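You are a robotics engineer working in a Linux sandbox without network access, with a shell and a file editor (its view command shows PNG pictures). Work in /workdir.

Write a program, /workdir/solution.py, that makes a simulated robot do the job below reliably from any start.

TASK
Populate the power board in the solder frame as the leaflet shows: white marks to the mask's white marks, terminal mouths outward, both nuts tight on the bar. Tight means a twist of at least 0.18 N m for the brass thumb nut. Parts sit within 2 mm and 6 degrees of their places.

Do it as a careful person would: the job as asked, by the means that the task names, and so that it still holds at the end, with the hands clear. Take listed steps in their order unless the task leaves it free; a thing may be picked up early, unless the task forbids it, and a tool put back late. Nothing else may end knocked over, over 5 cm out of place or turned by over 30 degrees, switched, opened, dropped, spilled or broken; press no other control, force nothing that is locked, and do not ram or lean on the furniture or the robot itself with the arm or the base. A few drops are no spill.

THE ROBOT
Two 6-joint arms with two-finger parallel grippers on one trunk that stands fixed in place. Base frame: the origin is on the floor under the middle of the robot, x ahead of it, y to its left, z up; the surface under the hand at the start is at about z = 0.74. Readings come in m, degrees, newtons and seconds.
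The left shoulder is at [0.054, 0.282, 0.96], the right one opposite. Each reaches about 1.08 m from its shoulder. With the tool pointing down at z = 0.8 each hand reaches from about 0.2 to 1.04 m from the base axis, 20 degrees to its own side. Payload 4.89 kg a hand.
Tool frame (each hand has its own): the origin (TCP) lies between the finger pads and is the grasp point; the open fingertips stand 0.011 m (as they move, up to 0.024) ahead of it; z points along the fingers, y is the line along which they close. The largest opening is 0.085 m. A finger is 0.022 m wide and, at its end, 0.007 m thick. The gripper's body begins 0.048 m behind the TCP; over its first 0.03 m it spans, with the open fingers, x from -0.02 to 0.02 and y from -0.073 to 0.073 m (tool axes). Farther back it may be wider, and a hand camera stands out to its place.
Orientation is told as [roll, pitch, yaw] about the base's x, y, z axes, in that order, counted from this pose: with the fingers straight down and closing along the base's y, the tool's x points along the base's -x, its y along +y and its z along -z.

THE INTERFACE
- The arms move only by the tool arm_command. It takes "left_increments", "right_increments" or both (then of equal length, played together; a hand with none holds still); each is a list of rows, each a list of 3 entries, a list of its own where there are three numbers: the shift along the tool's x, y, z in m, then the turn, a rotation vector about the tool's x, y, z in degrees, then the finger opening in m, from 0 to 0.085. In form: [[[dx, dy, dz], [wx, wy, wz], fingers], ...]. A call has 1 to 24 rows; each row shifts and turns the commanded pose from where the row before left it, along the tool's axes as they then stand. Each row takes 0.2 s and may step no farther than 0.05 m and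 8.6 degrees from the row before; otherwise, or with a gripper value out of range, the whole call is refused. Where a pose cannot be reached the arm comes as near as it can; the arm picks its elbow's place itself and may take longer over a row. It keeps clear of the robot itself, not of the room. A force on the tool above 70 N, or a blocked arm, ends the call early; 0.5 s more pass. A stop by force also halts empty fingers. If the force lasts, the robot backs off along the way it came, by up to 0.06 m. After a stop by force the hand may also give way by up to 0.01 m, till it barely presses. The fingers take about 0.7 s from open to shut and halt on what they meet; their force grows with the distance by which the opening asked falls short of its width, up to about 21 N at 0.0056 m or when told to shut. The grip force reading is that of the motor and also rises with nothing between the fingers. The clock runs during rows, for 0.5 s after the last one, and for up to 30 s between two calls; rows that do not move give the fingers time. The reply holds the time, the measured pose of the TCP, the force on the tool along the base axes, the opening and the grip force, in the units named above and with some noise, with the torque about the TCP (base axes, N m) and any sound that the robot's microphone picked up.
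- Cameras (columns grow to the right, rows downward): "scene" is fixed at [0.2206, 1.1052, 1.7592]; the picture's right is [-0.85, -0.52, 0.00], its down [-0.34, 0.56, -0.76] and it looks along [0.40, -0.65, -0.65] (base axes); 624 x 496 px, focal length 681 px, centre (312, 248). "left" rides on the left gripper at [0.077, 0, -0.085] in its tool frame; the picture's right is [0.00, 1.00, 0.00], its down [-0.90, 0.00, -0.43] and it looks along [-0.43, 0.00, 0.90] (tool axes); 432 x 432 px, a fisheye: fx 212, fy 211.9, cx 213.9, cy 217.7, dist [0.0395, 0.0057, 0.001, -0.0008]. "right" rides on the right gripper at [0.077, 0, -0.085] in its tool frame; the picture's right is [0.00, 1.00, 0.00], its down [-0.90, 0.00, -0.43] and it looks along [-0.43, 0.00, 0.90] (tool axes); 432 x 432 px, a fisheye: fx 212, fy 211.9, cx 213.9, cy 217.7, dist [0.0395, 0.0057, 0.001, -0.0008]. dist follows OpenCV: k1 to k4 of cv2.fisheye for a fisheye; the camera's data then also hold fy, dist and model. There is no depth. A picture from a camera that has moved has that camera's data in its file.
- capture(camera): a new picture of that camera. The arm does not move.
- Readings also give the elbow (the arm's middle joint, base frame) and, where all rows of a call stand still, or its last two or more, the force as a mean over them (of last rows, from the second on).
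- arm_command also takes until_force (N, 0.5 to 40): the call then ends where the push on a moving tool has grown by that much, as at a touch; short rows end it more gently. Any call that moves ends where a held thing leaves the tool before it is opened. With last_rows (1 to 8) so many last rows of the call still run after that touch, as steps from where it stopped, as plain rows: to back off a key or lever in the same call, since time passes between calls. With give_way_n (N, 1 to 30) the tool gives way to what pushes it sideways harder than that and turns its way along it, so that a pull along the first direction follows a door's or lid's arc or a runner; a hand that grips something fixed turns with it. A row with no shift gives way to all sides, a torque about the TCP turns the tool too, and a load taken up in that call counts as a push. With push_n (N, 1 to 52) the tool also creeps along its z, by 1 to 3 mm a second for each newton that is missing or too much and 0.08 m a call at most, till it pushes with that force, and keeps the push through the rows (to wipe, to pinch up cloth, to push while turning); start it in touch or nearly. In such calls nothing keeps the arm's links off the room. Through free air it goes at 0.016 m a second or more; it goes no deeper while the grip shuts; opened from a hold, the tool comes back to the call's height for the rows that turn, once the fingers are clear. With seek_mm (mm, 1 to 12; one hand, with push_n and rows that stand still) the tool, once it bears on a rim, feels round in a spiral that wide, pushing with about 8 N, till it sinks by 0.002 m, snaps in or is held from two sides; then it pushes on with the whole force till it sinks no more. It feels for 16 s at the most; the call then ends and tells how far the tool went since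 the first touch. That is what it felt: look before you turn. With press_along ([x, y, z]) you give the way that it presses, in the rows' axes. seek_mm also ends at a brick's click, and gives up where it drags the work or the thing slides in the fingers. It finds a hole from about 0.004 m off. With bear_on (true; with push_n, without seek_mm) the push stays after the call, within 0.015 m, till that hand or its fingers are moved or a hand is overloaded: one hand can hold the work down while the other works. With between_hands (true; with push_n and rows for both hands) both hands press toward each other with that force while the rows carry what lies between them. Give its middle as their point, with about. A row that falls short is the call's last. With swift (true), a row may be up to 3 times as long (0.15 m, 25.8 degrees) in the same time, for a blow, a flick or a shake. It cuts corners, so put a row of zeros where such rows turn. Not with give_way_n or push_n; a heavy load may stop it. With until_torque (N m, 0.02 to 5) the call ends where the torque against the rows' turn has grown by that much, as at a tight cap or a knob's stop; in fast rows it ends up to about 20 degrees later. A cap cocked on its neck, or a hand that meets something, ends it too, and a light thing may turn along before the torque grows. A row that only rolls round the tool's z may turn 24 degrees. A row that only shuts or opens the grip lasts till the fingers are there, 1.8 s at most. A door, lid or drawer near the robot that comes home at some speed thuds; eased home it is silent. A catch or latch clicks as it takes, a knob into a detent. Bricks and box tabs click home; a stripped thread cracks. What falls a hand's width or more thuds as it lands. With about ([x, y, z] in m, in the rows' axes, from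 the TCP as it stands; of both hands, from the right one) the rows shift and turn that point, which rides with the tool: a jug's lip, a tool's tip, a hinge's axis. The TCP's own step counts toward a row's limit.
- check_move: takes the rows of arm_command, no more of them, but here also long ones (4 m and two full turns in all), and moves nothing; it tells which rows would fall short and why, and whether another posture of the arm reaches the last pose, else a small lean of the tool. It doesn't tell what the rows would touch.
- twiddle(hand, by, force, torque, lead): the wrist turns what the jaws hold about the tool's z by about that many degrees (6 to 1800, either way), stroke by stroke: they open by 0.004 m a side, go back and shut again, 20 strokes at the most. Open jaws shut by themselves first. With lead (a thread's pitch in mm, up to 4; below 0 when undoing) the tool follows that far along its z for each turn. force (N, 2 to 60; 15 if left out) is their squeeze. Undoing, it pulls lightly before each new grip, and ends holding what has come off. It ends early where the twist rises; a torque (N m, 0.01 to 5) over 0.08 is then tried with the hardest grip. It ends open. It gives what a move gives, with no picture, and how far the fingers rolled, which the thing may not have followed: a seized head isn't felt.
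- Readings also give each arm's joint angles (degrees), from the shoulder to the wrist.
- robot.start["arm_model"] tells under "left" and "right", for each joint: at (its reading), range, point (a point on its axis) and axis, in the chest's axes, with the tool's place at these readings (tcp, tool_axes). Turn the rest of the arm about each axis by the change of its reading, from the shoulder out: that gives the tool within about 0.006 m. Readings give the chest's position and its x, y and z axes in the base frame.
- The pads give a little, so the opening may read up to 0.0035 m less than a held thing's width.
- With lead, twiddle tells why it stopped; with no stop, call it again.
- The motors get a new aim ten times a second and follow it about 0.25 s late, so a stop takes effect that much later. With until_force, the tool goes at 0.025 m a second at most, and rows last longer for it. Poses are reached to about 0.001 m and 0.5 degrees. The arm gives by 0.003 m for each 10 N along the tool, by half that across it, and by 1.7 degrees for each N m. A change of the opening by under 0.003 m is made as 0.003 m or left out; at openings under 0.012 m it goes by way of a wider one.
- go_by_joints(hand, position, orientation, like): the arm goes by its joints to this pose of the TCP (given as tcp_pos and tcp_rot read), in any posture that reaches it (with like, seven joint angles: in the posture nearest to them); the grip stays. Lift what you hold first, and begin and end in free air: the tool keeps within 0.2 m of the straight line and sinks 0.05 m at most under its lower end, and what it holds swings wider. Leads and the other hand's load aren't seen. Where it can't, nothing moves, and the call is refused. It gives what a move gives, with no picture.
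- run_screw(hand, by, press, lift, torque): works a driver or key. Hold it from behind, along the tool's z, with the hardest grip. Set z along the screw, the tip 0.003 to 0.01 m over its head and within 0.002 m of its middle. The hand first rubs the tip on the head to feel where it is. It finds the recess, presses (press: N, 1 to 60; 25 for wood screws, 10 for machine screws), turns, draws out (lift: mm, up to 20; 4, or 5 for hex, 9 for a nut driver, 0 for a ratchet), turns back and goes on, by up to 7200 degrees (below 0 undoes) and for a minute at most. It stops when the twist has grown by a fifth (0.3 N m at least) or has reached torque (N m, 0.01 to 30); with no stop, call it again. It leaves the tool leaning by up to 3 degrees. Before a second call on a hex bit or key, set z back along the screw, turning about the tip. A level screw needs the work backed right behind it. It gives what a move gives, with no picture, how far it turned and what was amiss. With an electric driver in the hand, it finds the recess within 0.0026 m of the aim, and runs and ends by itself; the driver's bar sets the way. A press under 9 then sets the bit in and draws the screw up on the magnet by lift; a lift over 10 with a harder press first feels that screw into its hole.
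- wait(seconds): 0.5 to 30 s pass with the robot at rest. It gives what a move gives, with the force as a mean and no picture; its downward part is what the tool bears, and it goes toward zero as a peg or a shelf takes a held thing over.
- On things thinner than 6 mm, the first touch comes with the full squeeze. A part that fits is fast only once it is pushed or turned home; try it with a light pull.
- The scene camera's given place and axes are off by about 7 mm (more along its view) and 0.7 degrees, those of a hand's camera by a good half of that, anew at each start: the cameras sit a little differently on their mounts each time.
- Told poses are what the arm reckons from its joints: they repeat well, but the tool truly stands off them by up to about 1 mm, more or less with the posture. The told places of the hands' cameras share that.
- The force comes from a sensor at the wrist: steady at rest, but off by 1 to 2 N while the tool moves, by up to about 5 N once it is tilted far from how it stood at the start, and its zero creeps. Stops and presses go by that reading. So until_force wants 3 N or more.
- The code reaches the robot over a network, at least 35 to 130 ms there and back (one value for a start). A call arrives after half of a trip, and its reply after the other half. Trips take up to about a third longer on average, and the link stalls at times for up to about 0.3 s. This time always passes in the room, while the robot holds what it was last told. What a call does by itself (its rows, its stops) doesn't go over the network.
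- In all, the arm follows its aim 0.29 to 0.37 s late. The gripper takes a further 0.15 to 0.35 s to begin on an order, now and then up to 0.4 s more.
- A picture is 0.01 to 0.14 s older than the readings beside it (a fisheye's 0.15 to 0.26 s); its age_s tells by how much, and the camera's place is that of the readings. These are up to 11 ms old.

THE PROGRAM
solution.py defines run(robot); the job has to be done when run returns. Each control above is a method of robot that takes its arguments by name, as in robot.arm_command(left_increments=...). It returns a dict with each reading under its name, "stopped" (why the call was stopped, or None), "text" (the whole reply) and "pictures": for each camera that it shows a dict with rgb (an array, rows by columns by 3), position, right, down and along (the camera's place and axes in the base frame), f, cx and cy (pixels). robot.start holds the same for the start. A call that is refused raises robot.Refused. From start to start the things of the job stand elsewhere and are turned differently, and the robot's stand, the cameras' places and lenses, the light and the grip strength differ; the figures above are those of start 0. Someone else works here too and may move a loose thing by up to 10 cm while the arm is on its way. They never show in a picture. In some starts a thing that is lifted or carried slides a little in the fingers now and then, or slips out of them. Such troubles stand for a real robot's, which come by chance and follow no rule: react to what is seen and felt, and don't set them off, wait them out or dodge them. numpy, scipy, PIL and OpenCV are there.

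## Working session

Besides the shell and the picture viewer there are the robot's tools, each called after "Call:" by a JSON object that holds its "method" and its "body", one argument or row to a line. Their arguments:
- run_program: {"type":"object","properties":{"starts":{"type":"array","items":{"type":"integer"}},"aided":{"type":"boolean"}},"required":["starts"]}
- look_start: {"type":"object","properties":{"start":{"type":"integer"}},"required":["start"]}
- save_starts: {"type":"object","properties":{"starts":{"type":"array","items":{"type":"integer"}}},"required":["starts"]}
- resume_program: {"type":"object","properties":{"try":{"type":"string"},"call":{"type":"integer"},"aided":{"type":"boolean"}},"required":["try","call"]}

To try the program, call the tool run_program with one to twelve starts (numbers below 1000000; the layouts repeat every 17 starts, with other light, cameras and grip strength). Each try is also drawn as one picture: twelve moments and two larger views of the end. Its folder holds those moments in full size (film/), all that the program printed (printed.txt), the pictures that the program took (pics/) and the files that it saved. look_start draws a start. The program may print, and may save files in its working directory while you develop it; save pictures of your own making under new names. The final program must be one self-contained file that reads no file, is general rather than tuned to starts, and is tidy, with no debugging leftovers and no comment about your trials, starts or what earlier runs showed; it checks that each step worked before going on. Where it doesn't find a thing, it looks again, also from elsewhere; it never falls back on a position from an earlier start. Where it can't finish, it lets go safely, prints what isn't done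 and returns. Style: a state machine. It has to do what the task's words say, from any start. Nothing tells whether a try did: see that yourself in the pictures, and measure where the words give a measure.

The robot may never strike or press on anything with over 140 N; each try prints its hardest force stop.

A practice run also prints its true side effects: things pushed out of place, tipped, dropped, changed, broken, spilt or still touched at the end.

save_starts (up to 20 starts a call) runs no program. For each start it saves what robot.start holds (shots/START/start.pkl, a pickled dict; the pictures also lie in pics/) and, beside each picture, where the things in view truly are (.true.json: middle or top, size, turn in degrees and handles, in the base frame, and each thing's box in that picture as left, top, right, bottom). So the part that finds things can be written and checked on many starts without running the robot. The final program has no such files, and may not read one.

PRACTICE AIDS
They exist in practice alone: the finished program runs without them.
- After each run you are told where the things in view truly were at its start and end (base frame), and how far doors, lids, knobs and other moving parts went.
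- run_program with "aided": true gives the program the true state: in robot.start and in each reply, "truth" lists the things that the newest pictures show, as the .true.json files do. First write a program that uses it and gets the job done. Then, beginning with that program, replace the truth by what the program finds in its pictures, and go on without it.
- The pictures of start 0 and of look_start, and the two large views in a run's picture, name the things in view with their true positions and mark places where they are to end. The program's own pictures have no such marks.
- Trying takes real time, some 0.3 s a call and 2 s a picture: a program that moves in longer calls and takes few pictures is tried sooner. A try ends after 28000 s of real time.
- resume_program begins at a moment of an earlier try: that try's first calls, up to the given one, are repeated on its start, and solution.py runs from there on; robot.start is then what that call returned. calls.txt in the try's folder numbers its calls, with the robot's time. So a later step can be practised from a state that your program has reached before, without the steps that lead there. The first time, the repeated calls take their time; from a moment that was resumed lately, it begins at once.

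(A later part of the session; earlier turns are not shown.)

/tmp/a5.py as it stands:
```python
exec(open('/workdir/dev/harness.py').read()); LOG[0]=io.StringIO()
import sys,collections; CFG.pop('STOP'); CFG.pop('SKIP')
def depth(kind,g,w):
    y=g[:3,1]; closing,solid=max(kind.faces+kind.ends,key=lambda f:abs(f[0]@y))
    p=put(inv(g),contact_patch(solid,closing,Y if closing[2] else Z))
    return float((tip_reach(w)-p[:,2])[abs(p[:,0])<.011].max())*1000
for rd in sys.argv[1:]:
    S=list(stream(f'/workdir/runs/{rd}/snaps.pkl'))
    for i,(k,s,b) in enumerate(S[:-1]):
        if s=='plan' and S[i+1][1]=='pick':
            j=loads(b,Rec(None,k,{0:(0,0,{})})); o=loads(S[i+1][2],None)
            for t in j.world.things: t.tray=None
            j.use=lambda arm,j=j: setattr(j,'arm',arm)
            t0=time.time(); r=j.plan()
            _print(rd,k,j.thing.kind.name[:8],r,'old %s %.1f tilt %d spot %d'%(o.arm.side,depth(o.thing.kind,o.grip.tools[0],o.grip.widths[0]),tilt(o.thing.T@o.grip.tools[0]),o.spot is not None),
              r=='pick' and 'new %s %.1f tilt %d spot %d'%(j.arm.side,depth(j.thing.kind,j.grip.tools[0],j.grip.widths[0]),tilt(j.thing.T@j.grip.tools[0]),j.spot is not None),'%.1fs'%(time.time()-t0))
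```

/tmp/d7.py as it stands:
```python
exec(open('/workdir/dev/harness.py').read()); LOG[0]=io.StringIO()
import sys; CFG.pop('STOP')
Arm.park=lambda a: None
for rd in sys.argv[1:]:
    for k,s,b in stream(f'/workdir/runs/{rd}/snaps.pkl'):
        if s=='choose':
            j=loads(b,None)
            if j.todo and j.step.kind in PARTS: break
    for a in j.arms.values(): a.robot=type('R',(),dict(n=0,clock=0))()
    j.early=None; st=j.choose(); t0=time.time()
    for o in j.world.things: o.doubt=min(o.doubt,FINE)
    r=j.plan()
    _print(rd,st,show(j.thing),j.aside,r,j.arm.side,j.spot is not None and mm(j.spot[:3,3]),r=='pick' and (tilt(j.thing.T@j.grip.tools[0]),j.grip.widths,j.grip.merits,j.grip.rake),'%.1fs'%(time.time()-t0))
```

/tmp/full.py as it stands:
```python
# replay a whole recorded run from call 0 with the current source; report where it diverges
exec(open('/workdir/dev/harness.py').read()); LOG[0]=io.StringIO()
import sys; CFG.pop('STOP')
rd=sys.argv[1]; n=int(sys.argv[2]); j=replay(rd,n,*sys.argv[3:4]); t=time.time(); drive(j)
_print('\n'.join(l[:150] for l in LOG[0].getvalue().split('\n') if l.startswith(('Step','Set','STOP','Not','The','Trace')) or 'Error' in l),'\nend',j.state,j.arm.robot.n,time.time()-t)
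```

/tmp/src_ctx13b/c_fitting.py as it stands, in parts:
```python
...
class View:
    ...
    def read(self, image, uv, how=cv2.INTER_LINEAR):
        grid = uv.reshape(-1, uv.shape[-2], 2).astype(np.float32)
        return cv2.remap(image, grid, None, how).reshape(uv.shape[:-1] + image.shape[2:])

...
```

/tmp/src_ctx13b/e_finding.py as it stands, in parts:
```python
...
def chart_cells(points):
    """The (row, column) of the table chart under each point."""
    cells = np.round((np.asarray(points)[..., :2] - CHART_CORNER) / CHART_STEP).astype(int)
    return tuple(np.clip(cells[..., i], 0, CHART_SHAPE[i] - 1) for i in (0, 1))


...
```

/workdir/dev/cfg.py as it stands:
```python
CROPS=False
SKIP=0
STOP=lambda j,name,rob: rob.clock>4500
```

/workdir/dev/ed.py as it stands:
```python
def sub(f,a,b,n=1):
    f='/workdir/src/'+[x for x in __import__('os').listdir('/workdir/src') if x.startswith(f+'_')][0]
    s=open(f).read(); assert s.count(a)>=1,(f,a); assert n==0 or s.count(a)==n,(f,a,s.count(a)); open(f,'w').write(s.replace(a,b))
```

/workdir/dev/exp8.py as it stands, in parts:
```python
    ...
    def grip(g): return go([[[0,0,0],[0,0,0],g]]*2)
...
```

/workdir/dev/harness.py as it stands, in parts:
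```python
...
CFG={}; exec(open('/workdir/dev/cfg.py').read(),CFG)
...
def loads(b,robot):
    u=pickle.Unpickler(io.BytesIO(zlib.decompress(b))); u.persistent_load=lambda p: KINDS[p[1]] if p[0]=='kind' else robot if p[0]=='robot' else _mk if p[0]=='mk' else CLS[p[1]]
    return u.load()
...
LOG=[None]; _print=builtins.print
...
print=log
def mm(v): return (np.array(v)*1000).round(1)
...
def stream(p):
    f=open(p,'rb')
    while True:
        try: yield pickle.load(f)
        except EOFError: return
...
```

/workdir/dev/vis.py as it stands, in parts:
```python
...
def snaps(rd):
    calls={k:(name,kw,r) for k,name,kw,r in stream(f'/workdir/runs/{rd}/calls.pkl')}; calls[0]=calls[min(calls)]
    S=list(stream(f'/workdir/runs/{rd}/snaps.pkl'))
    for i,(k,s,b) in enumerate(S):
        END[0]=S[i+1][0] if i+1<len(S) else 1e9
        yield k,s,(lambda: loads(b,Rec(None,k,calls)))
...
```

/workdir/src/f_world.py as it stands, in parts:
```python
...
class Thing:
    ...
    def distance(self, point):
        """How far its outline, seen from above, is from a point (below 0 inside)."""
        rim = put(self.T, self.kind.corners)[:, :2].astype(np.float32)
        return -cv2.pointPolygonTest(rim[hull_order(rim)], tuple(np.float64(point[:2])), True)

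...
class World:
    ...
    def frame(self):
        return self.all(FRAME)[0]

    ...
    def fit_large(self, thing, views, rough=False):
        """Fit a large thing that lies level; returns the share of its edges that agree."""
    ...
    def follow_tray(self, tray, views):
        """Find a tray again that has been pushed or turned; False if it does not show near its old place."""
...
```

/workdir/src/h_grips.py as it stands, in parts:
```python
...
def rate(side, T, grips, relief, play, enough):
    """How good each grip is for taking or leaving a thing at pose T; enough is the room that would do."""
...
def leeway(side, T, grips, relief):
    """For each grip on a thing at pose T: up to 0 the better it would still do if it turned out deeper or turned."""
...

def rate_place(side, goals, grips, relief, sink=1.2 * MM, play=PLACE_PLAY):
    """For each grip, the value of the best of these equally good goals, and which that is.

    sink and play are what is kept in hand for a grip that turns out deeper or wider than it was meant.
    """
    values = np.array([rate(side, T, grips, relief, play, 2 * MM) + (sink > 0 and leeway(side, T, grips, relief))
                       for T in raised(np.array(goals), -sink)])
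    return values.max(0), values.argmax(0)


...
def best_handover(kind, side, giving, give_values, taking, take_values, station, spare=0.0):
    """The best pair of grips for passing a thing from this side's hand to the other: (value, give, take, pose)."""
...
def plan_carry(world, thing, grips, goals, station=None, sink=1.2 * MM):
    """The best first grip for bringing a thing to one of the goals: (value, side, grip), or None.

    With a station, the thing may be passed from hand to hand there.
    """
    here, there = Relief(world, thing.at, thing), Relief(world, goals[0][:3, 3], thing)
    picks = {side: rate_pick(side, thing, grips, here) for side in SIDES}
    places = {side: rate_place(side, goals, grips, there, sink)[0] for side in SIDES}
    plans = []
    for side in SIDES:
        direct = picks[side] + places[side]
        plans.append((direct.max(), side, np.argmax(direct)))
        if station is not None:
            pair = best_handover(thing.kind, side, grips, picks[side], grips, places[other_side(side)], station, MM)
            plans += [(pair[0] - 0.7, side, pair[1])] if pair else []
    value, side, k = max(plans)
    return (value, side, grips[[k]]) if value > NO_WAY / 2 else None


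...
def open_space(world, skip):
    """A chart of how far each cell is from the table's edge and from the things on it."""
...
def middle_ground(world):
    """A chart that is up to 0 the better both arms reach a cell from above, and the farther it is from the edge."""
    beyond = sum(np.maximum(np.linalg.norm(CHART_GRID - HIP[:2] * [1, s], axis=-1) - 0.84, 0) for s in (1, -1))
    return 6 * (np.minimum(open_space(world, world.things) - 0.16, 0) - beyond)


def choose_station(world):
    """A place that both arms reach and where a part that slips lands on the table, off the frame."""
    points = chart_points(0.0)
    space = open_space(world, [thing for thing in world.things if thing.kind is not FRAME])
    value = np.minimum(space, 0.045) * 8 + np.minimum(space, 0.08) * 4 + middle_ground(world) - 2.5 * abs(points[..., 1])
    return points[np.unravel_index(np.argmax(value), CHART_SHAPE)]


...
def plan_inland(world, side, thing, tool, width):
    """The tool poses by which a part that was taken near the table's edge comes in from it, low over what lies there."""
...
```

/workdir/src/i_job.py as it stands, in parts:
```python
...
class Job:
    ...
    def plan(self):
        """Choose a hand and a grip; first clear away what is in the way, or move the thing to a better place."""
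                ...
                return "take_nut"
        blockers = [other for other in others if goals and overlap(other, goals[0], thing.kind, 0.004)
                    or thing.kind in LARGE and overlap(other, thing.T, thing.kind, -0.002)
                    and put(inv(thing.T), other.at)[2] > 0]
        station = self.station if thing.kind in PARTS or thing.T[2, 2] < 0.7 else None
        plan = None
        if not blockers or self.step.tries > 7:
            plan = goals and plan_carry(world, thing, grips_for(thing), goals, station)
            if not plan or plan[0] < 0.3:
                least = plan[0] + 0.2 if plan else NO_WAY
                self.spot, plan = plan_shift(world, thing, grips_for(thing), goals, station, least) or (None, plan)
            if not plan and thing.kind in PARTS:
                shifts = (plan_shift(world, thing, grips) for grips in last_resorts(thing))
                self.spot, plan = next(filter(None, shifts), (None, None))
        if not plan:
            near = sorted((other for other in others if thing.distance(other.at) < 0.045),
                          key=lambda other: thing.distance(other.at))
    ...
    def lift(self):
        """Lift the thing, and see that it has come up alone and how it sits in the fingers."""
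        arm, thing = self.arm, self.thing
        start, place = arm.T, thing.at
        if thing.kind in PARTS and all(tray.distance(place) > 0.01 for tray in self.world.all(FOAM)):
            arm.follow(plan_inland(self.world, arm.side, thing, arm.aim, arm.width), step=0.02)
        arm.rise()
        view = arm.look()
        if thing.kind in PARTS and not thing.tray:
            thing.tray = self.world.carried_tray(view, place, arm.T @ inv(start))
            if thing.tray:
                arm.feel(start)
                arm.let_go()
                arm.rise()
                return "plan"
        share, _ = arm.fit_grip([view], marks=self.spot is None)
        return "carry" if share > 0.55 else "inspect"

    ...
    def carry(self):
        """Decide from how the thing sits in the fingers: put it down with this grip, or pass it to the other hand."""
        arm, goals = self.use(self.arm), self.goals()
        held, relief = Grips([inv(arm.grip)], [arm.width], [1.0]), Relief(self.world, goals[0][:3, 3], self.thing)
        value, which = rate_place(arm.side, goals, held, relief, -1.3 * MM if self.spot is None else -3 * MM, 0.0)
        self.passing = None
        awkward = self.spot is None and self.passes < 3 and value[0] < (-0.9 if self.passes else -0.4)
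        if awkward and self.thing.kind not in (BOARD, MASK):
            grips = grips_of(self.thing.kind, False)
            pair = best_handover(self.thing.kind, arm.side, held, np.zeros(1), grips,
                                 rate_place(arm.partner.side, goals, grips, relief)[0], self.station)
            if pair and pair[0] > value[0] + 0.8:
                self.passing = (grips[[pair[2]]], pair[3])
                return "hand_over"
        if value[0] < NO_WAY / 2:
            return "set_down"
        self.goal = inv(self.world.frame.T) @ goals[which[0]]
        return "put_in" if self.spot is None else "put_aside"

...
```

```bash
cd /workdir; cat > /tmp/e6.py <<'EOF'
exec(open('/workdir/dev/ed.py').read())
sub('h','''def rate_place(side, goals, grips, relief, sink=1.2 * MM, play=PLACE_PLAY):
    """For each grip, the value of the best of these equally good goals, and which that is.

    sink and play are what is kept in hand for a grip that turns out deeper or wider than it was meant.
    """
    values = np.array([rate(side, T, grips, relief, play, 2 * MM) + (sink > 0 and leeway(side, T, grips, relief))
''','''def rate_place(side, goals, grips, relief, sink=1.2 * MM, play=PLACE_PLAY, wary=False):
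    """For each grip, the value of the best of these equally good goals, and which that is.

    sink and play are what is kept in hand for a grip that turns out deeper or wider than it was meant; a wary
    rating counts its leeway too.
    """
    values = np.array([rate(side, T, grips, relief, play, 2 * MM) + (wary and leeway(side, T, grips, relief))
''')
sub('h','''    places = {side: rate_place(side, goals, grips, there, sink)[0] for side in SIDES}
''','''    places = {side: rate_place(side, goals, grips, there, sink, wary=sink > 0 and thing.kind in PARTS)[0]
              for side in SIDES}
''')
sub('i','''            pair = best_handover(self.thing.kind, arm.side, held, np.zeros(1), grips,
                                 rate_place(arm.partner.side, goals, grips, relief)[0], self.station)
''','''            places = rate_place(arm.partner.side, goals, grips, relief, wary=self.thing.kind in PARTS)[0]
            pair = best_handover(self.thing.kind, arm.side, held, np.zeros(1), grips, places, self.station)
''')
sub('i','''if not plan or plan[0] < 0.3:''','''if not plan or plan[0] < 0.15:''')
EOF
python3 /tmp/e6.py; (python3 /tmp/a5.py 044_start116 043_start100 043_start101 043_start106 > /tmp/o1.txt 2>&1 &  python3 /tmp/a5.py 043_start102 043_start108 044_start111 044_start113 > /tmp/o2.txt 2>&1; wait); cat > /tmp/f1.py <<'EOF'
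import sys,re
for l in sys.stdin:
    m=re.search(r'old (\w+) ([\d.]+) tilt (\d+) spot (\d) new (\w+) ([\d.]+) tilt (\d+) spot (\d) ([\d.]+)s',l)
    if not m or m[1]!=m[5] or abs(float(m[2])-float(m[6]))>1 or abs(int(m[3])-int(m[7]))>5 or m[4]!=m[8] or float(m[9])>12: print(l,end='')
EOF
cat /tmp/o1.txt /tmp/o2.txt | python3 /tmp/f1.py
```

```text
044_start116 102 choke pick old left 12.5 tilt 13 spot 0 new left 12.5 tilt 28 spot 0 1.6s
044_start116 124 choke pick old left 12.5 tilt 13 spot 0 new left 12.5 tilt 28 spot 0 0.9s
044_start116 145 choke pick old left 12.5 tilt 14 spot 0 new left 12.5 tilt 29 spot 0 1.3s
043_start100 162 choke pick old left 15.5 tilt 29 spot 0 new left 12.5 tilt 29 spot 0 0.8s
043_start100 693 relay pick old right 9.5 tilt 1 spot 0 new left 9.5 tilt 1 spot 0 1.2s
043_start101 125 choke pick old left 15.5 tilt 30 spot 0 new left 12.5 tilt 30 spot 0 1.7s
043_start101 223 large ca pick old left 12.5 tilt 13 spot 0 new left 12.5 tilt 2 spot 0 1.3s
043_start101 264 film cap pick old right 9.5 tilt 1 spot 0 new right 9.5 tilt 1 spot 1 4.8s
043_start106 107 choke pick old left 15.5 tilt 30 spot 0 new left 12.5 tilt 30 spot 0 0.9s
043_start106 218 large ca pick old right 9.5 tilt 0 spot 0 new right 12.5 tilt 0 spot 0 2.1s
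043_start106 296 large ca pick old right 7.0 tilt 15 spot 0 new right 7.0 tilt 22 spot 0 1.7s
043_start106 359 film cap pick old right 7.0 tilt 2 spot 0 new right 9.5 tilt 2 spot 1 3.7s
043_start106 403 film cap pick old left 9.5 tilt 6 spot 1 new right 7.0 tilt 39 spot 0 0.6s
043_start106 507 transfor pick old left 15.5 tilt 1 spot 0 new left 12.5 tilt 1 spot 0 1.2s
043_start106 578 purple c pick old right 7.0 tilt 1 spot 0 new right 7.0 tilt 16 spot 0 1.3s
043_start106 762 terminal pick old left 15.5 tilt 32 spot 0 new left 12.5 tilt 2 spot 1 2.2s
043_start102 130 choke pick old left 15.5 tilt 30 spot 0 new left 12.5 tilt 30 spot 0 2.4s
043_start102 179 large ca pick old right 12.5 tilt 1 spot 0 new right 12.5 tilt 16 spot 0 1.5s
043_start102 251 large ca pick old right 9.5 tilt 2 spot 0 new right 12.5 tilt 2 spot 0 1.7s
043_start102 416 transfor pick old left 15.5 tilt 1 spot 0 new left 12.5 tilt 1 spot 0 3.5s
043_start108 79 mask pick old right 15.5 tilt 10 spot 1 new right 15.5 tilt 10 spot 1 13.0s
043_start108 474 purple c pick old left 7.0 tilt 0 spot 0 new left 9.5 tilt 15 spot 0 1.4s
043_start108 522 terminal pick old right 4.5 tilt 0 spot 0 new right 6.5 tilt 15 spot 0 0.5s
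044_start111 368 film cap pick old left 9.5 tilt 2 spot 0 new left 9.5 tilt 2 spot 1 2.4s
044_start111 616 terminal pick old right 4.5 tilt 2 spot 0 new right 6.5 tilt 13 spot 0 0.7s
044_start111 726 relay pick old right 9.5 tilt 1 spot 0 new right 9.5 tilt 14 spot 0 1.2s
044_start111 879 nut pick old right 12.5 tilt 3 spot 0 new left 12.5 tilt 12 spot 0 6.8s
044_start113 451 transfor pick old left 15.5 tilt 0 spot 0 new left 12.5 tilt 0 spot 0 1.5s
044_start113 502 purple c pick old right 9.5 tilt 0 spot 0 new right 9.5 tilt 15 spot 0 1.0s
```

```bash
cd /workdir; cat > /tmp/e7.py <<'EOF'
exec(open('/workdir/dev/ed.py').read())
sub('i','''if not plan or plan[0] < 0.15:''','''if not plan or plan[0] < 0.3:''')
EOF
python3 /tmp/e7.py; cat > /tmp/d11.py <<'EOF'
exec(open('/workdir/dev/harness.py').read()); LOG[0]=io.StringIO()
import sys; CFG.pop('STOP')
for rd in sys.argv[1:]:
    first=True
    for k,s,b in stream(f'/workdir/runs/{rd}/snaps.pkl'):
        if s=='pick':
            j=loads(b,None); w,t=j.world,j.thing; inl=open_space(w,w.things)
            if first:
                st=choose_station(w); first=False
                _print(rd,'frame',mm(w.frame.at[:2]).round(),'station old',mm(j.station[:2]).round(),'%.0f'%(1e3*inl[chart_cells(j.station)]),'new',mm(st[:2]).round(),'edge %.0f'%(1e3*inl[chart_cells(st)]),'frame dist %.0f'%(1e3*w.frame.distance(st)))
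            if t.kind in PARTS and all(tray.distance(t.at) > 0.01 for tray in w.all(FOAM)):
                tool=t.T@j.grip.tools[0]; t0=time.time(); p=plan_inland(w,j.arm.side,t,tool,j.grip.widths[0])
                if p or inl[chart_cells(t.at)]<.12: _print('   ',k,t.kind.name[:8],mm(t.at[:2]).round(),'edge %.0f'%(1e3*inl[chart_cells(t.at)]),p and (mm(p[1][:3,3]-tool[:3,3]).round(),round(1e3*float(inl[chart_cells(t.at+p[1][:3,3]-tool[:3,3])]))),'%.1fs'%(time.time()-t0))
EOF
python3 /tmp/d11.py $(ls runs | grep -E '^04[34]')
```

```text
043_start100 frame [880.  52.] station old [720.   0.] 88 new [754.   0.] edge 122 frame dist 45
    140 choke [1028.   98.] edge 66 (array([-50.,  87.,  20.]), 124) 0.3s
    186 large ca [ 709. -148.] edge 78 (array([ 54., -45.,  30.]), 130) 0.3s
    228 large ca [657. 240.] edge 24 (array([100.,   0.,  30.]), 124) 0.2s
    316 film cap [740. 496.] edge 108 [] 0.1s
    339 film cap [679. 130.] edge 46 (array([100.,   0.,  30.]), 146) 0.2s
    418 purple c [ 656. -337.] edge 24 (array([100.,   0.,  30.]), 124) 0.0s
    531 terminal [ 726. -292.] edge 94 (array([40.,  0., 20.]), 134) 0.0s
    596 terminal [ 645. -110.] edge 12 (array([94., 34., 30.]), 106) 0.2s
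    646 relay [728. 470.] edge 96 (array([40.,  0., 20.]), 136) 0.0s
    753 nut [680.   2.] edge 48 (array([77., 64., 20.]), 124) 0.2s
    1016 nut [658. 201.] edge 26 (array([ 94., -34.,  20.]), 120) 0.2s
043_start101 frame [840. -28.] station old [676.   0.] 94 new [710.   0.] edge 128 frame dist 47
    264 film cap [ 666. -422.] edge 84 (array([70.,  0., 20.]), 154) 0.0s
    376 purple c [ 975. -192.] edge 60 (array([-94., -34.,  20.]), 154) 0.4s
    634 terminal [635. -42.] edge 54 (array([100.,   0.,  30.]), 154) 0.2s
    702 relay [ 617. -295.] edge 36 (array([100.,   0.,  30.]), 136) 0.1s
    773 nut [ 626. -131.] edge 44 (array([100.,   0.,  20.]), 144) 0.2s
    888 nut [641. 147.] edge 58 (array([70.,  0., 20.]), 128) 0.2s
043_start102 frame [895. 100.] station old [732.   0.] 100 new [766.   0.] edge 134 frame dist 45
    131 choke [685. -14.] edge 54 (array([100.,   0.,  30.]), 154) 0.2s
    158 large ca [701.  46.] edge 68 (array([70.,  0., 30.]), 138) 0.3s
    179 large ca [695. -32.] edge 62 (array([70.,  0., 30.]), 132) 0.2s
    230 large ca [1028.  222.] edge 28 (array([-94.,  34.,  30.]), 125) 0.2s
    252 large ca [690.  82.] edge 58 (array([70.,  0., 30.]), 128) 0.2s
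    311 film cap [690. -89.] edge 58 (array([70.,  0., 30.]), 128) 0.2s
    355 film cap [688. 494.] edge 54 (array([ 77., -64.,  30.]), 130) 0.0s
    378 film cap [700.  80.] edge 68 (array([70.,  0., 30.]), 138) 0.2s
    447 purple c [1004.  132.] edge 52 (array([-94.,  34.,  55.]), 146) 0.2s
    469 purple c [709. -51.] edge 78 (array([70.,  0., 30.]), 148) 0.2s
    569 purple c [714. 144.] edge 82 (array([70.,  0., 30.]), 152) 0.2s
    611 terminal [ 718. -344.] edge 86 (array([70.,  0., 20.]), 156) 0.0s
    654 terminal [695. 169.] edge 62 (array([70.,  0., 30.]), 132) 0.2s
    696 relay [ 674. -204.] edge 42 (array([77., 64., 30.]), 118) 0.0s
    797 nut [708. 234.] edge 74 (array([70.,  0., 20.]), 144) 0.2s
043_start103 frame [842. 169.] station old [744. -56.] 160 new [744. -54.] edge 160 frame dist 79
    102 choke [ 620. -241.] edge 36 (array([77., 64., 30.]), 112) 0.0s
    133 large ca [663. 135.] edge 80 (array([70.,  0., 30.]), 150) 0.2s
    191 large ca [604. 514.] edge 20 (array([100.,   0.,  30.]), 120) 0.0s
    276 film cap [658. 191.] edge 74 (array([ 54., -45.,  30.]), 128) 0.2s
    315 film cap [ 610. -176.] edge 26 (array([100.,   0.,  30.]), 126) 0.0s
    359 transfor [644. 327.] edge 60 (array([70.,  0., 30.]), 130) 0.2s
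    606 terminal [691.  -7.] edge 108 (array([40.,  0., 30.]), 148) 0.2s
    647 terminal [633. 412.] edge 48 (array([100.,   0.,  30.]), 148) 0.2s
    695 relay [698. 344.] edge 114 (array([40.,  0., 30.]), 154) 0.2s
    814 relay [647.  67.] edge 64 (array([70.,  0., 30.]), 134) 0.2s
    867 nut [626. 264.] edge 42 (array([100.,   0.,  20.]), 142) 0.2s
    953 nut [630. -11.] edge 46 (array([100.,   0.,  20.]), 146) 0.1s
043_start104 frame [870. 119.] station old [738. -82.] 156 new [742. -70.] edge 160 frame dist 67
    128 choke [640.  70.] edge 58 (array([66., 24., 20.]), 124) 0.2s
    159 large ca [ 608. -156.] edge 26 (array([100.,   0.,  30.]), 126) 0.0s
    204 large ca [612. 320.] edge 28 (array([ 94., -34.,  30.]), 122) 0.1s
    339 film cap [631.  27.] edge 48 (array([100.,   0.,  30.]), 148) 0.2s
    390 transfor [648. 249.] edge 64 (array([70.,  0., 30.]), 134) 0.2s
    639 terminal [680. 516.] edge 96 (array([40.,  0., 20.]), 136) 0.0s
    726 relay [ 702. -383.] edge 120 (array([40.,  0., 20.]), 160) 0.0s
    802 nut [648. 144.] edge 64 (array([70.,  0., 20.]), 134) 0.1s
    891 nut [ 624. -264.] edge 42 (array([100.,   0.,  30.]), 142) 0.0s
043_start106 frame [895. 150.] station old [756. -52.] 122 new [766.   0.] edge 132 frame dist 45
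    132 large ca [1022.  343.] edge 68 (array([-66.,  24.,  20.]), 132) 0.1s
    197 large ca [1054.  329.] edge 36 (array([-100.,    0.,   20.]), 136) 0.1s
    220 large ca [759. -11.] edge 124 (array([40.,  0., 20.]), 164) 0.2s
    296 large ca [ 677. -157.] edge 44 (array([100.,   0.,  30.]), 144) 0.0s
    403 film cap [653. 377.] edge 22 (array([100.,   0.,  30.]), 122) 0.1s
    486 transfor [1044.  264.] edge 51 (array([-94.,  34.,  30.]), 142) 0.2s
    530 transfor [737. -25.] edge 104 (array([40.,  0., 20.]), 144) 0.2s
    579 purple c [676.  96.] edge 44 (array([100.,   0.,  30.]), 144) 0.2s
    684 purple c [1030.   -7.] edge 84 (array([-66., -24.,  20.]), 153) 0.2s
    762 terminal [663. 439.] edge 32 (array([100.,   0.,  30.]), 132) 0.1s
    805 terminal [658. -73.] edge 24 (array([100.,   0.,  20.]), 124) 0.1s
    938 relay [697. 287.] edge 64 (array([70.,  0., 30.]), 134) 0.2s
    995 nut [697.  26.] edge 64 (array([70.,  0., 20.]), 134) 0.2s
    1110 nut [706. 186.] edge 74 (array([70.,  0., 20.]), 144) 0.2s
043_start107 frame [900.  58.] station old [728.   0.] 96 new [762.   0.] edge 130 frame dist 46
    102 choke [1034.   -8.] edge 66 (array([-66.,  24.,  30.]), 134) 0.2s
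    124 choke [749. -79.] edge 116 (array([40.,  0., 20.]), 156) 0.2s
    155 large ca [682. -77.] edge 50 (array([70.,  0., 20.]), 120) 0.2s
    177 large ca [682. -73.] edge 50 (array([100.,   0.,  30.]), 150) 0.3s
    198 large ca [682.  29.] edge 50 (array([ 94., -34.,  30.]), 144) 0.3s
    248 large ca [734.  75.] edge 102 (array([40.,  0., 30.]), 142) 0.3s
    290 film cap [ 738. -422.] edge 106 (array([40.,  0., 20.]), 146) 0.0s
    313 film cap [721.  40.] edge 88 (array([40.,  0., 30.]), 128) 0.2s
    358 film cap [680. 266.] edge 48 (array([ 50., -87.,  30.]), 98) 0.2s
    429 purple c [658. 369.] edge 24 (array([100.,   0.,  30.]), 124) 0.1s
    472 purple c [ 675. -109.] edge 42 (array([100.,   0.,  30.]), 142) 0.2s
    526 terminal [710. 459.] edge 76 (array([50., 87., 20.]), 126) 0.0s
    645 relay [ 678. -281.] edge 46 (array([100.,   0.,  20.]), 146) 0.0s
    783 nut [704. 188.] edge 72 (array([ 66., -24.,  20.]), 138) 0.2s
043_start108 frame [860. 177.] station old [738.   0.] 156 new [742.   0.] edge 160 frame dist 76
    152 large ca [638. 605.] edge 54 (array([94., 34., 20.]), 148) 0.0s
    217 large ca [608.  -5.] edge 26 (array([100.,   0.,  30.]), 126) 0.1s
    271 film cap [619.  98.] edge 36 (array([100.,   0.,  30.]), 136) 0.1s
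    410 purple c [634.  42.] edge 52 (array([100.,   0.,  30.]), 152) 0.2s
    565 terminal [629. 391.] edge 44 (array([ 77., -64.,  30.]), 122) 0.2s
    683 relay [629. 528.] edge 46 (array([94., 34., 20.]), 140) 0.0s
    736 nut [619. 232.] edge 36 (array([100.,   0.,  20.]), 136) 0.2s
    901 nut [641. 297.] edge 60 (array([70.,  0., 20.]), 130) 0.2s
044_start109 frame [871.  62.] station old [712.   0.] 130 new [742.   0.] edge 160 frame dist 49
    100 choke [ 625. -238.] edge 42 (array([100.,   0.,  30.]), 142) 0.0s
    271 large ca [632. 252.] edge 48 (array([ 77., -64.,  20.]), 124) 0.2s
    324 large ca [638. -86.] edge 56 (array([100.,   0.,  20.]), 156) 0.2s
    437 film cap [ 597. -283.] edge 14 (array([ 77., -64.,  20.]), 92) 0.0s
    481 film cap [647. 218.] edge 64 (array([ 66., -24.,  40.]), 128) 0.2s
    518 transfor [607. 380.] edge 24 (array([100.,   0.,  30.]), 124) 0.0s
    677 terminal [940. 276.] edge 94 (array([-38.,  14.,  20.]), 135) 0.2s
    763 relay [632. 175.] edge 48 (array([70.,  0., 20.]), 118) 0.2s
    787 relay [674.  24.] edge 92 (array([40.,  0., 30.]), 132) 0.3s
    840 nut [668. 113.] edge 84 (array([70.,  0., 20.]), 154) 0.2s
    924 nut [616.  45.] edge 34 (array([100.,   0.,  20.]), 134) 0.0s
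044_start110 frame [845.  49.] station old [682.   0.] 100 new [716.   0.] edge 134 frame dist 45
    109 choke [ 622. -170.] edge 40 (array([100.,   0.,  30.]), 140) 0.2s
    150 large ca [629. -89.] edge 46 (array([100.,   0.,  30.]), 146) 0.2s
044_start111 frame [867. 106.] station old [726.  -2.] 142 new [744.   0.] edge 160 frame dist 62
    103 choke [ 630. -177.] edge 46 (array([100.,   0.,  30.]), 146) 0.1s
    134 large ca [637. 403.] edge 52 (array([ 77., -64.,  30.]), 130) 0.1s
    220 large ca [693. -70.] edge 110 (array([40.,  0., 20.]), 150) 0.2s
    323 film cap [624.  59.] edge 40 (array([100.,   0.,  30.]), 140) 0.2s
    368 film cap [687. 537.] edge 104 (array([40.,  0., 20.]), 144) 0.0s
    405 transfor [898. 316.] edge 118 (array([-7., 39., 20.]), 130) 0.2s
    429 purple c [ 675. -297.] edge 92 (array([38., 14., 30.]), 128) 0.1s
    573 purple c [604. 231.] edge 20 (array([ 94., -34.,  30.]), 114) 0.2s
    881 nut [618. -44.] edge 34 (array([100.,   0.,  20.]), 134) 0.0s
044_start112 frame [894.  90.] station old [730.   0.] 96 new [764.   0.] edge 130 frame dist 46
    149 choke [ 674. -167.] edge 40 (array([100.,   0.,  30.]), 140) 0.1s
    172 large ca [718.  -9.] edge 84 (array([70.,  0., 30.]), 154) 0.2s
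    213 large ca [693. 507.] edge 58 (array([77., 64., 20.]), 136) 0.1s
    237 large ca [732.   0.] edge 98 (array([40.,  0., 30.]), 138) 0.2s
    292 film cap [731.  81.] edge 98 (array([40.,  0., 30.]), 138) 0.2s
    336 film cap [675. 293.] edge 42 (array([ 50., -87.,  30.]), 92) 0.2s
    384 transfor [694. 421.] edge 60 (array([70.,  0., 30.]), 130) 0.0s
    400 transfor [693. 421.] edge 60 (array([70.,  0., 30.]), 130) 0.0s
    465 purple c [727. 192.] edge 94 (array([54., 45., 20.]), 148) 0.2s
044_start113 frame [895. 186.] station old [744.  -6.] 160 new [744.   0.] edge 160 frame dist 77
    120 choke [ 665. -255.] edge 80 (array([ 50., -87.,  20.]), 130) 0.0s
    167 large ca [650.  27.] edge 66 (array([70.,  0., 30.]), 136) 0.2s
    210 large ca [631. 430.] edge 48 (array([100.,   0.,  30.]), 148) 0.1s
    287 film cap [ 612. -203.] edge 28 (array([100.,   0.,  30.]), 128) 0.0s
    560 purple c [652. 589.] edge 68 (array([70.,  0., 20.]), 138) 0.0s
    746 terminal [606. 347.] edge 22 (array([ 66., -24.,  20.]), 88) 0.1s
    772 terminal [606. 347.] edge 22 (array([ 66., -24.,  20.]), 88) 0.1s
    798 terminal [606. 348.] edge 22 (array([ 66., -24.,  20.]), 88) 0.1s
    824 terminal [606. 348.] edge 22 (array([ 66., -24.,  20.]), 88) 0.1s
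    851 terminal [606. 348.] edge 22 (array([ 66., -24.,  20.]), 88) 0.1s
    878 terminal [607. 347.] edge 22 (array([ 66., -24.,  20.]), 88) 0.1s
    905 terminal [607. 347.] edge 22 (array([ 66., -24.,  20.]), 88) 0.1s
    926 terminal [606. 348.] edge 22 (array([ 66., -24.,  20.]), 88) 0.1s
    954 terminal [606. 348.] edge 22 (array([ 66., -24.,  20.]), 88) 0.1s
    982 terminal [606. 348.] edge 22 (array([ 66., -24.,  20.]), 88) 0.1s
    1009 terminal [606. 348.] edge 22 (array([ 94., -34.,  20.]), 116) 0.1s
    1031 terminal [606. 347.] edge 22 (array([ 66., -24.,  20.]), 88) 0.1s
    1058 terminal [606. 348.] edge 22 (array([ 94., -34.,  20.]), 116) 0.1s
044_start114 frame [838.  63.] station old [674.   0.] 92 new [708.   0.] edge 126 frame dist 47
    101 choke [ 692. -340.] edge 110 (array([40.,  0., 20.]), 150) 0.0s
    125 choke [608. -86.] edge 26 (array([100.,   0.,  30.]), 126) 0.2s
044_start115 frame [862. -24.] station old [698.   0.] 116 new [732.   0.] edge 150 frame dist 47
    168 choke [ 632. -362.] edge 52 (array([100.,   0.,  20.]), 152) 0.0s
    202 large ca [ 615. -436.] edge 34 (array([94., 34., 20.]), 128) 0.0s
    279 large ca [702.  92.] edge 120 (array([12., 69., 20.]), 132) 0.4s
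    605 purple c [652. 398.] edge 70 (array([70.,  0., 20.]), 140) 0.0s
    741 purple c [693.  47.] edge 112 (array([17., 98., 20.]), 128) 0.3s
    817 terminal [665. -19.] edge 82 (array([70.,  0., 30.]), 152) 0.2s
    859 terminal [640. 190.] edge 58 (array([ 77., -64.,  30.]), 134) 0.2s
    901 relay [ 691. -178.] edge 111 (array([40.,  0., 20.]), 151) 0.2s
    959 relay [616. 275.] edge 34 (array([100.,   0.,  20.]), 134) 0.0s
    1019 nut [668. -84.] edge 86 (array([70.,  0., 20.]), 156) 0.2s
    1136 nut [616.  29.] edge 34 (array([100.,   0.,  20.]), 134) 0.1s
044_start116 frame [864.  73.] station old [714.   0.] 132 new [742.   0.] edge 160 frame dist 52
    103 choke [638. 138.] edge 56 (array([100.,   0.,  30.]), 156) 0.7s
```

```bash
cd /workdir; head -c 1500 runs/044_start114/calls.txt; echo; sed -n 100,106p runs/044_start114/calls.txt | cut -c1-600; ls runs/044_start114/pics | head -8; ls runs/044_start114/pics | wc -l; cat runs/044_start114/pics/$(ls runs/044_start114/pics | grep json | sed -n 5p); df -h /workdir | tail -1; free -m; cat dev/build.sh; cat dev/base.py
```

```text
1 2.2 s arm_command
2 4.4 s arm_command
3 4.5 s capture
4 6.9 s arm_command
5 7.0 s capture
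6 10.7 s arm_command
7 10.8 s capture
8 13.5 s arm_command
9 13.6 s capture
10 16.1 s arm_command
11 16.2 s capture
12 18.6 s arm_command
13 18.7 s capture
14 22.0 s arm_command
15 24.8 s arm_command
16 24.9 s capture
17 27.4 s arm_command
18 27.5 s capture
19 31.2 s arm_command
20 31.2 s capture
21 33.7 s arm_command
22 33.9 s capture
23 36.3 s arm_command
24 36.4 s capture
25 38.9 s arm_command
26 39.0 s capture
27 48.4 s arm_command
28 49.8 s arm_command
29 49.9 s capture
30 52.3 s arm_command
31 52.4 s capture
32 55.5 s arm_command
33 55.6 s capture
34 58.6 s arm_command
35 58.7 s capture
36 61.8 s arm_command
37 61.8 s capture
38 64.9 s arm_command
39 65.0 s capture
40 71.6 s arm_command
41 76.9 s arm_command
42 77.0 s capture
43 80.2 s arm_command
44 80.3 s capture
45 83.4 s arm_command
46 83.5 s capture
47 86.6 s arm_command
48 86.7 s capture
49 89.8 s arm_command
50 89.9 s capture
51 92.3 s arm_command
52 92.4 s capture
53 125.6 s arm_command
54 125.7 s capture
55 130.3 s arm_command
56 130.4 s capture
57 134.7 s arm_command
58 134.8 s capture
59 149.9 s arm_command
60 150.0 s capture
61 151.0 s arm_command
62 154.0 s arm_command
63 155.8 s arm_command
64 158.0 s arm_command
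65 158.0 s capture
66 163.9 s arm_command
67 164.0 s capture
68 165.1 s arm_command
69 169.4 s arm_command
70 171.2 s arm_command
71 173.2 s arm_command
72 173.3 s capture
73 178.0 s arm_command
74 181.8 s 
100 241.6 s arm_command
101 241.7 s capture
102 259.0 s arm_command
103 260.2 s arm_command
104 260.2 s capture
105 261.3 s arm_command
106 264.3 s arm_command
000_left.json
000_left.png
000_right.json
000_right.png
000_scene.json
000_scene.png
003_left.json
003_left.png
234
{"position": [0.6434, 0.6203, 0.9956], "right": [0.0023, 1.0, -0.0008], "down": [0.9024, -0.0017, 0.4309], "along": [0.4309, -0.0016, -0.9024], "f": 212.0, "cx": 213.9, "cy": 217.7, "fy": 211.9, "dist": [0.0395, 0.0057, 0.001, -0.0008], "model": "fisheye", "age_s": 0.194}/dev/vda        252G   11G   71G  14% /
               total        used        free      shared  buff/cache   available
Mem:            3984         370        3414          13         446        3614
Swap:              0           0           0
#!/bin/bash
# build.sh [out]: the self-contained program
cd /workdir; python3 - "$@" <<'P'
import glob,re,sys
parts=[open(f).read().strip('\n') for f in sorted(glob.glob('src/[a-z]_*.py'))]
open(sys.argv[1] if len(sys.argv)>1 else 'solution.py','w').write('\n\n\n'.join(parts)+'\n')
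P
import glob, pickle, sys, json, time
for _f in sorted(glob.glob('/workdir/src/[a-y]_*.py')): exec(compile(open(_f).read(), _f, 'exec'))
np.set_printoptions(precision=3,suppress=True,linewidth=170)
def save(p, im): cv2.imwrite(p, np.ascontiguousarray(np.clip(im,0,255).astype(np.uint8)[:, :, ::-1]))
def tile(ims, n):
    ims=[np.clip(i,0,255).astype(np.uint8) for i in ims]
    h=max(i.shape[0] for i in ims); w=max(i.shape[1] for i in ims)
    ims=[np.pad(i,((0,h-i.shape[0]),(0,w-i.shape[1]),(0,0))) for i in ims]
    while len(ims)%n: ims.append(np.zeros_like(ims[0]))
    return np.vstack([np.hstack(ims[i:i+n]) for i in range(0,len(ims),n)])
def ortho(v,T,w,h,res):
    u,vv=np.meshgrid((np.arange(w)-(w-1)/2)*res,-(np.arange(h)-(h-1)/2)*res)
    return v.read(v.rgb,v.project(put(T,np.stack([u,vv,0*u],-1))),cv2.INTER_CUBIC)
def zoom(v,at,size=0.06,n=300,things=(),marks=(),free=False,text=None):
    """virtual pinhole crop; things = [(T,pieces)]"""
    at=np.array(at,float); a=unit(at-v.eye); up=Z if abs(a[2])<0.97 else X
    ex=unit(np.cross(a,up)); ey=np.cross(a,ex); res=size/n
    u,w=np.meshgrid((np.arange(n)-(n-1)/2)*res,(np.arange(n)-(n-1)/2)*res)
    uv=v.project(at+u[...,None]*ex+w[...,None]*ey); im=v.read(v.rgb,uv,cv2.INTER_CUBIC)
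    if free: im[~v.clear(uv)]=im[~v.clear(uv)]*0.7+[0,0,70]
    im=np.clip(im,0,255).astype(np.uint8).copy(); D=np.linalg.norm(at-v.eye)
    def px(P): q=P-v.eye; return np.c_[q@ex,q@ey]/(q@a)[:,None]*D/res+(n-1)/2
    for T,pcs in things:
        for p in pcs:
            for q in px(put(T,p.edges(put(inv(T),v.eye))[0])): cv2.circle(im,(int(q[0]*8),int(q[1]*8)),5,(0,255,0),-1,cv2.LINE_AA,3)
    if len(marks):
        for q in px(np.array(marks)): cv2.circle(im,(int(q[0]*8),int(q[1]*8)),16,(255,0,255),1,cv2.LINE_AA,3)
    if text: cv2.putText(im,text,(3,12),0,0.4,(255,255,0),1,cv2.LINE_AA)
    return im
def own(c,he,gap=0.085,margin=2):
    v=View(c,he); tool=v.told@inv(pose(LENS_AXES,LENS))
    return v.without([put(tool,p) for p in gripper_pieces(gap)[:11]],margin)
Border.edges=lambda s,eye:(s.points[:16*(unit(eye-s.points[8])@s.normal>.2)],)
def wrap(degrees): return (degrees + 180) % 360 - 180
```

```bash
cd /workdir; cat > /tmp/e8.py <<'EOF'
exec(open('/workdir/dev/ed.py').read())
sub('i','''arm.aim, arm.width), step=0.02)''','''arm.aim, arm.width), step=0.02, until_force=6.0)''')
EOF
python3 /tmp/e8.py; awk 'length>120{print FILENAME": "FNR": "length": "$0}' src/*.py
```

```text
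src/f_world.py: 353: 122:                 found = self.fit_large(large, views, True) >= 0.5 or large.kind is FOAM and self.follow_tray(large, views)
src/g_arm.py: 142: 121:         """Shut the fingers on a thing, on a small part no farther than it takes; False if they do not meet its width."""
src/h_grips.py: 190: 121:     failures = sum((np.linalg.norm(tools[:, :3, 3] - T[:3, 3], axis=1) < 0.025) & (abs(tools[:, :3, 1] @ T[:3, 1]) > 0.9)
src/h_grips.py: 322: 121:     value = np.minimum(space, 0.045) * 8 + np.minimum(space, 0.08) * 4 + middle_ground(world) - 2.5 * abs(points[..., 1])
src/h_grips.py: 378: 121:     """The tool poses by which a part that was taken near the table's edge comes in from it, low over what lies there."""
```

```bash
cd /workdir; cat > /tmp/e9.py <<'EOF'
exec(open('/workdir/dev/ed.py').read())
sub('f','''                found = self.fit_large(large, views, True) >= 0.5 or large.kind is FOAM and self.follow_tray(large, views)
                large.doubt = FINE if found else ROUGH
''','''                stayed = self.fit_large(large, views, True) >= 0.5
                large.doubt = FINE if stayed or large.kind is FOAM and self.follow_tray(large, views) else ROUGH
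''')
sub('g','''"""Shut the fingers on a thing, on a small part no farther than it takes; False if they do not meet its width."""''','''"""Shut the fingers on a thing, on a part no farther than it takes; False if they do not meet its width."""''')
sub('h','''    failures = sum((np.linalg.norm(tools[:, :3, 3] - T[:3, 3], axis=1) < 0.025) & (abs(tools[:, :3, 1] @ T[:3, 1]) > 0.9)
                   for T in relief.world.failed_grips)
    value[failures >= 2] = NO_WAY
''','''    failures = np.zeros(len(tools))
    for T in relief.world.failed_grips:
        near = np.linalg.norm(tools[:, :3, 3] - T[:3, 3], axis=1) < 0.025
        failures += near & (abs(tools[:, :3, 1] @ T[:3, 1]) > 0.9)
    value[failures >= 2] = NO_WAY
''')
sub('h','''    value = np.minimum(space, 0.045) * 8 + np.minimum(space, 0.08) * 4 + middle_ground(world) - 2.5 * abs(points[..., 1])
''','''    value = 8 * np.minimum(space, 0.045) + 4 * np.minimum(space, 0.08) - 2.5 * abs(points[..., 1])
    value += middle_ground(world)
''')
sub('h','''"""The tool poses by which a part that was taken near the table's edge comes in from it, low over what lies there."""''','''"""The tool poses that bring a part in from near the table's edge, low over what lies there."""''')
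EOF
python3 /tmp/e9.py; awk 'length>120{print FILENAME": "FNR": "length": "$0}' src/*.py; sh dev/build.sh /tmp/built.py; python3 - <<'EOF'
import ast,re,collections
src=open('/tmp/built.py').read(); tree=ast.parse(src)
names=collections.Counter(re.findall(r'[A-Za-z_]\w*',src))
for n in ast.walk(tree):
    if isinstance(n,(ast.FunctionDef,ast.ClassDef)) and names[n.name]<2: print('unused',n.name)
    if isinstance(n,ast.Name) and isinstance(n.ctx,ast.Store) and names[n.id]<2: print('unused',n.id)
    if isinstance(n,ast.alias) and names[(n.asname or n.name)]<2: print('unused',n.name)
EOF
python3 /tmp/d11.py 044_start114; python3 /tmp/d7.py 044_start112; python3 /tmp/full.py 044_start111 0 calibrate 2>&1 | tail -5; cat dev/cfg.py; cp -r src /tmp/src_ctx14a
```

```text
unused __getitem__
044_start114 frame [838.  63.] station old [674.   0.] 92 new [708.   0.] edge 126 frame dist 47
    101 choke [ 692. -340.] edge 110 (array([40.,  0., 20.]), 150) 0.0s
    125 choke [608. -86.] edge 26 (array([100.,   0.,  30.]), 126) 0.4s
044_start112 look purple capacitor@[1018.   13.  749.] z[-0.16 -0.99 -0.  ] x[-0.87  0.14  0.47] m1.76 s0.6 True pick left [700. 130. 749.] (35, array([0.032]), array([1.224]), 0.0) 1.4s
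Step 2: the board is in its place.
Step 3: the mask is in its place.
STOP diverged at 110 
end lift 109 138.53891944885254
CROPS=False
SKIP=0
STOP=lambda j,name,rob: rob.clock>4500
```

```bash
cd /workdir; for d in runs/043_* runs/044_*; do echo $d $(grep -o "real [0-9]* cpu [0-9]*" $d/printed.txt) $(wc -l < $d/calls.txt) $(tail -1 $d/calls.txt) $(stat -c %y $d/solution.py | cut -c12-19) $(stat -c %y $d/log.txt | cut -c12-19); done
```

```text
runs/043_start100 real 4458 cpu 447 1159 1159 2320.4 s arm_command 10:26:41 11:40:59
runs/043_start101 real 4013 cpu 419 967 967 2136.2 s arm_command 10:26:15 11:33:07
runs/043_start102 real 3840 cpu 484 971 971 2186.2 s arm_command 10:26:12 11:30:11
runs/043_start103 real 3819 cpu 434 1046 1046 2279.0 s arm_command 10:26:39 11:30:18
runs/043_start104 real 3724 cpu 531 966 966 2223.9 s arm_command 10:26:10 11:28:14
runs/043_start106 real 4469 cpu 583 1202 1202 2608.8 s arm_command 10:26:45 11:41:14
runs/043_start107 real 3408 cpu 415 925 925 1969.3 s arm_command 10:26:38 11:23:25
runs/043_start108 real 3980 cpu 363 977 977 2192.5 s arm_command 10:26:11 11:32:31
runs/044_start109 real 4360 cpu 543 988 988 2255.7 s arm_command 11:49:11 13:01:51
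runs/044_start110 real 3023 cpu 895 458 458 1312.4 s arm_command 11:48:34 12:38:59
runs/044_start111 real 4588 cpu 557 956 956 2212.7 s arm_command 11:48:26 13:04:53
runs/044_start112 real 3135 cpu 639 665 665 1727.9 s arm_command 11:48:35 12:40:51
runs/044_start113 real 3718 cpu 532 1066 1066 2414.3 s arm_command 11:49:18 12:51:20
runs/044_start114 real 2315 cpu 703 267 267 863.4 s arm_command 11:48:33 12:27:09
runs/044_start115 real 5477 cpu 712 1201 1201 2747.9 s arm_command 11:49:19 13:20:37
runs/044_start116 real 2367 cpu 746 250 250 957.3 s arm_command 11:49:19 12:28:49
```

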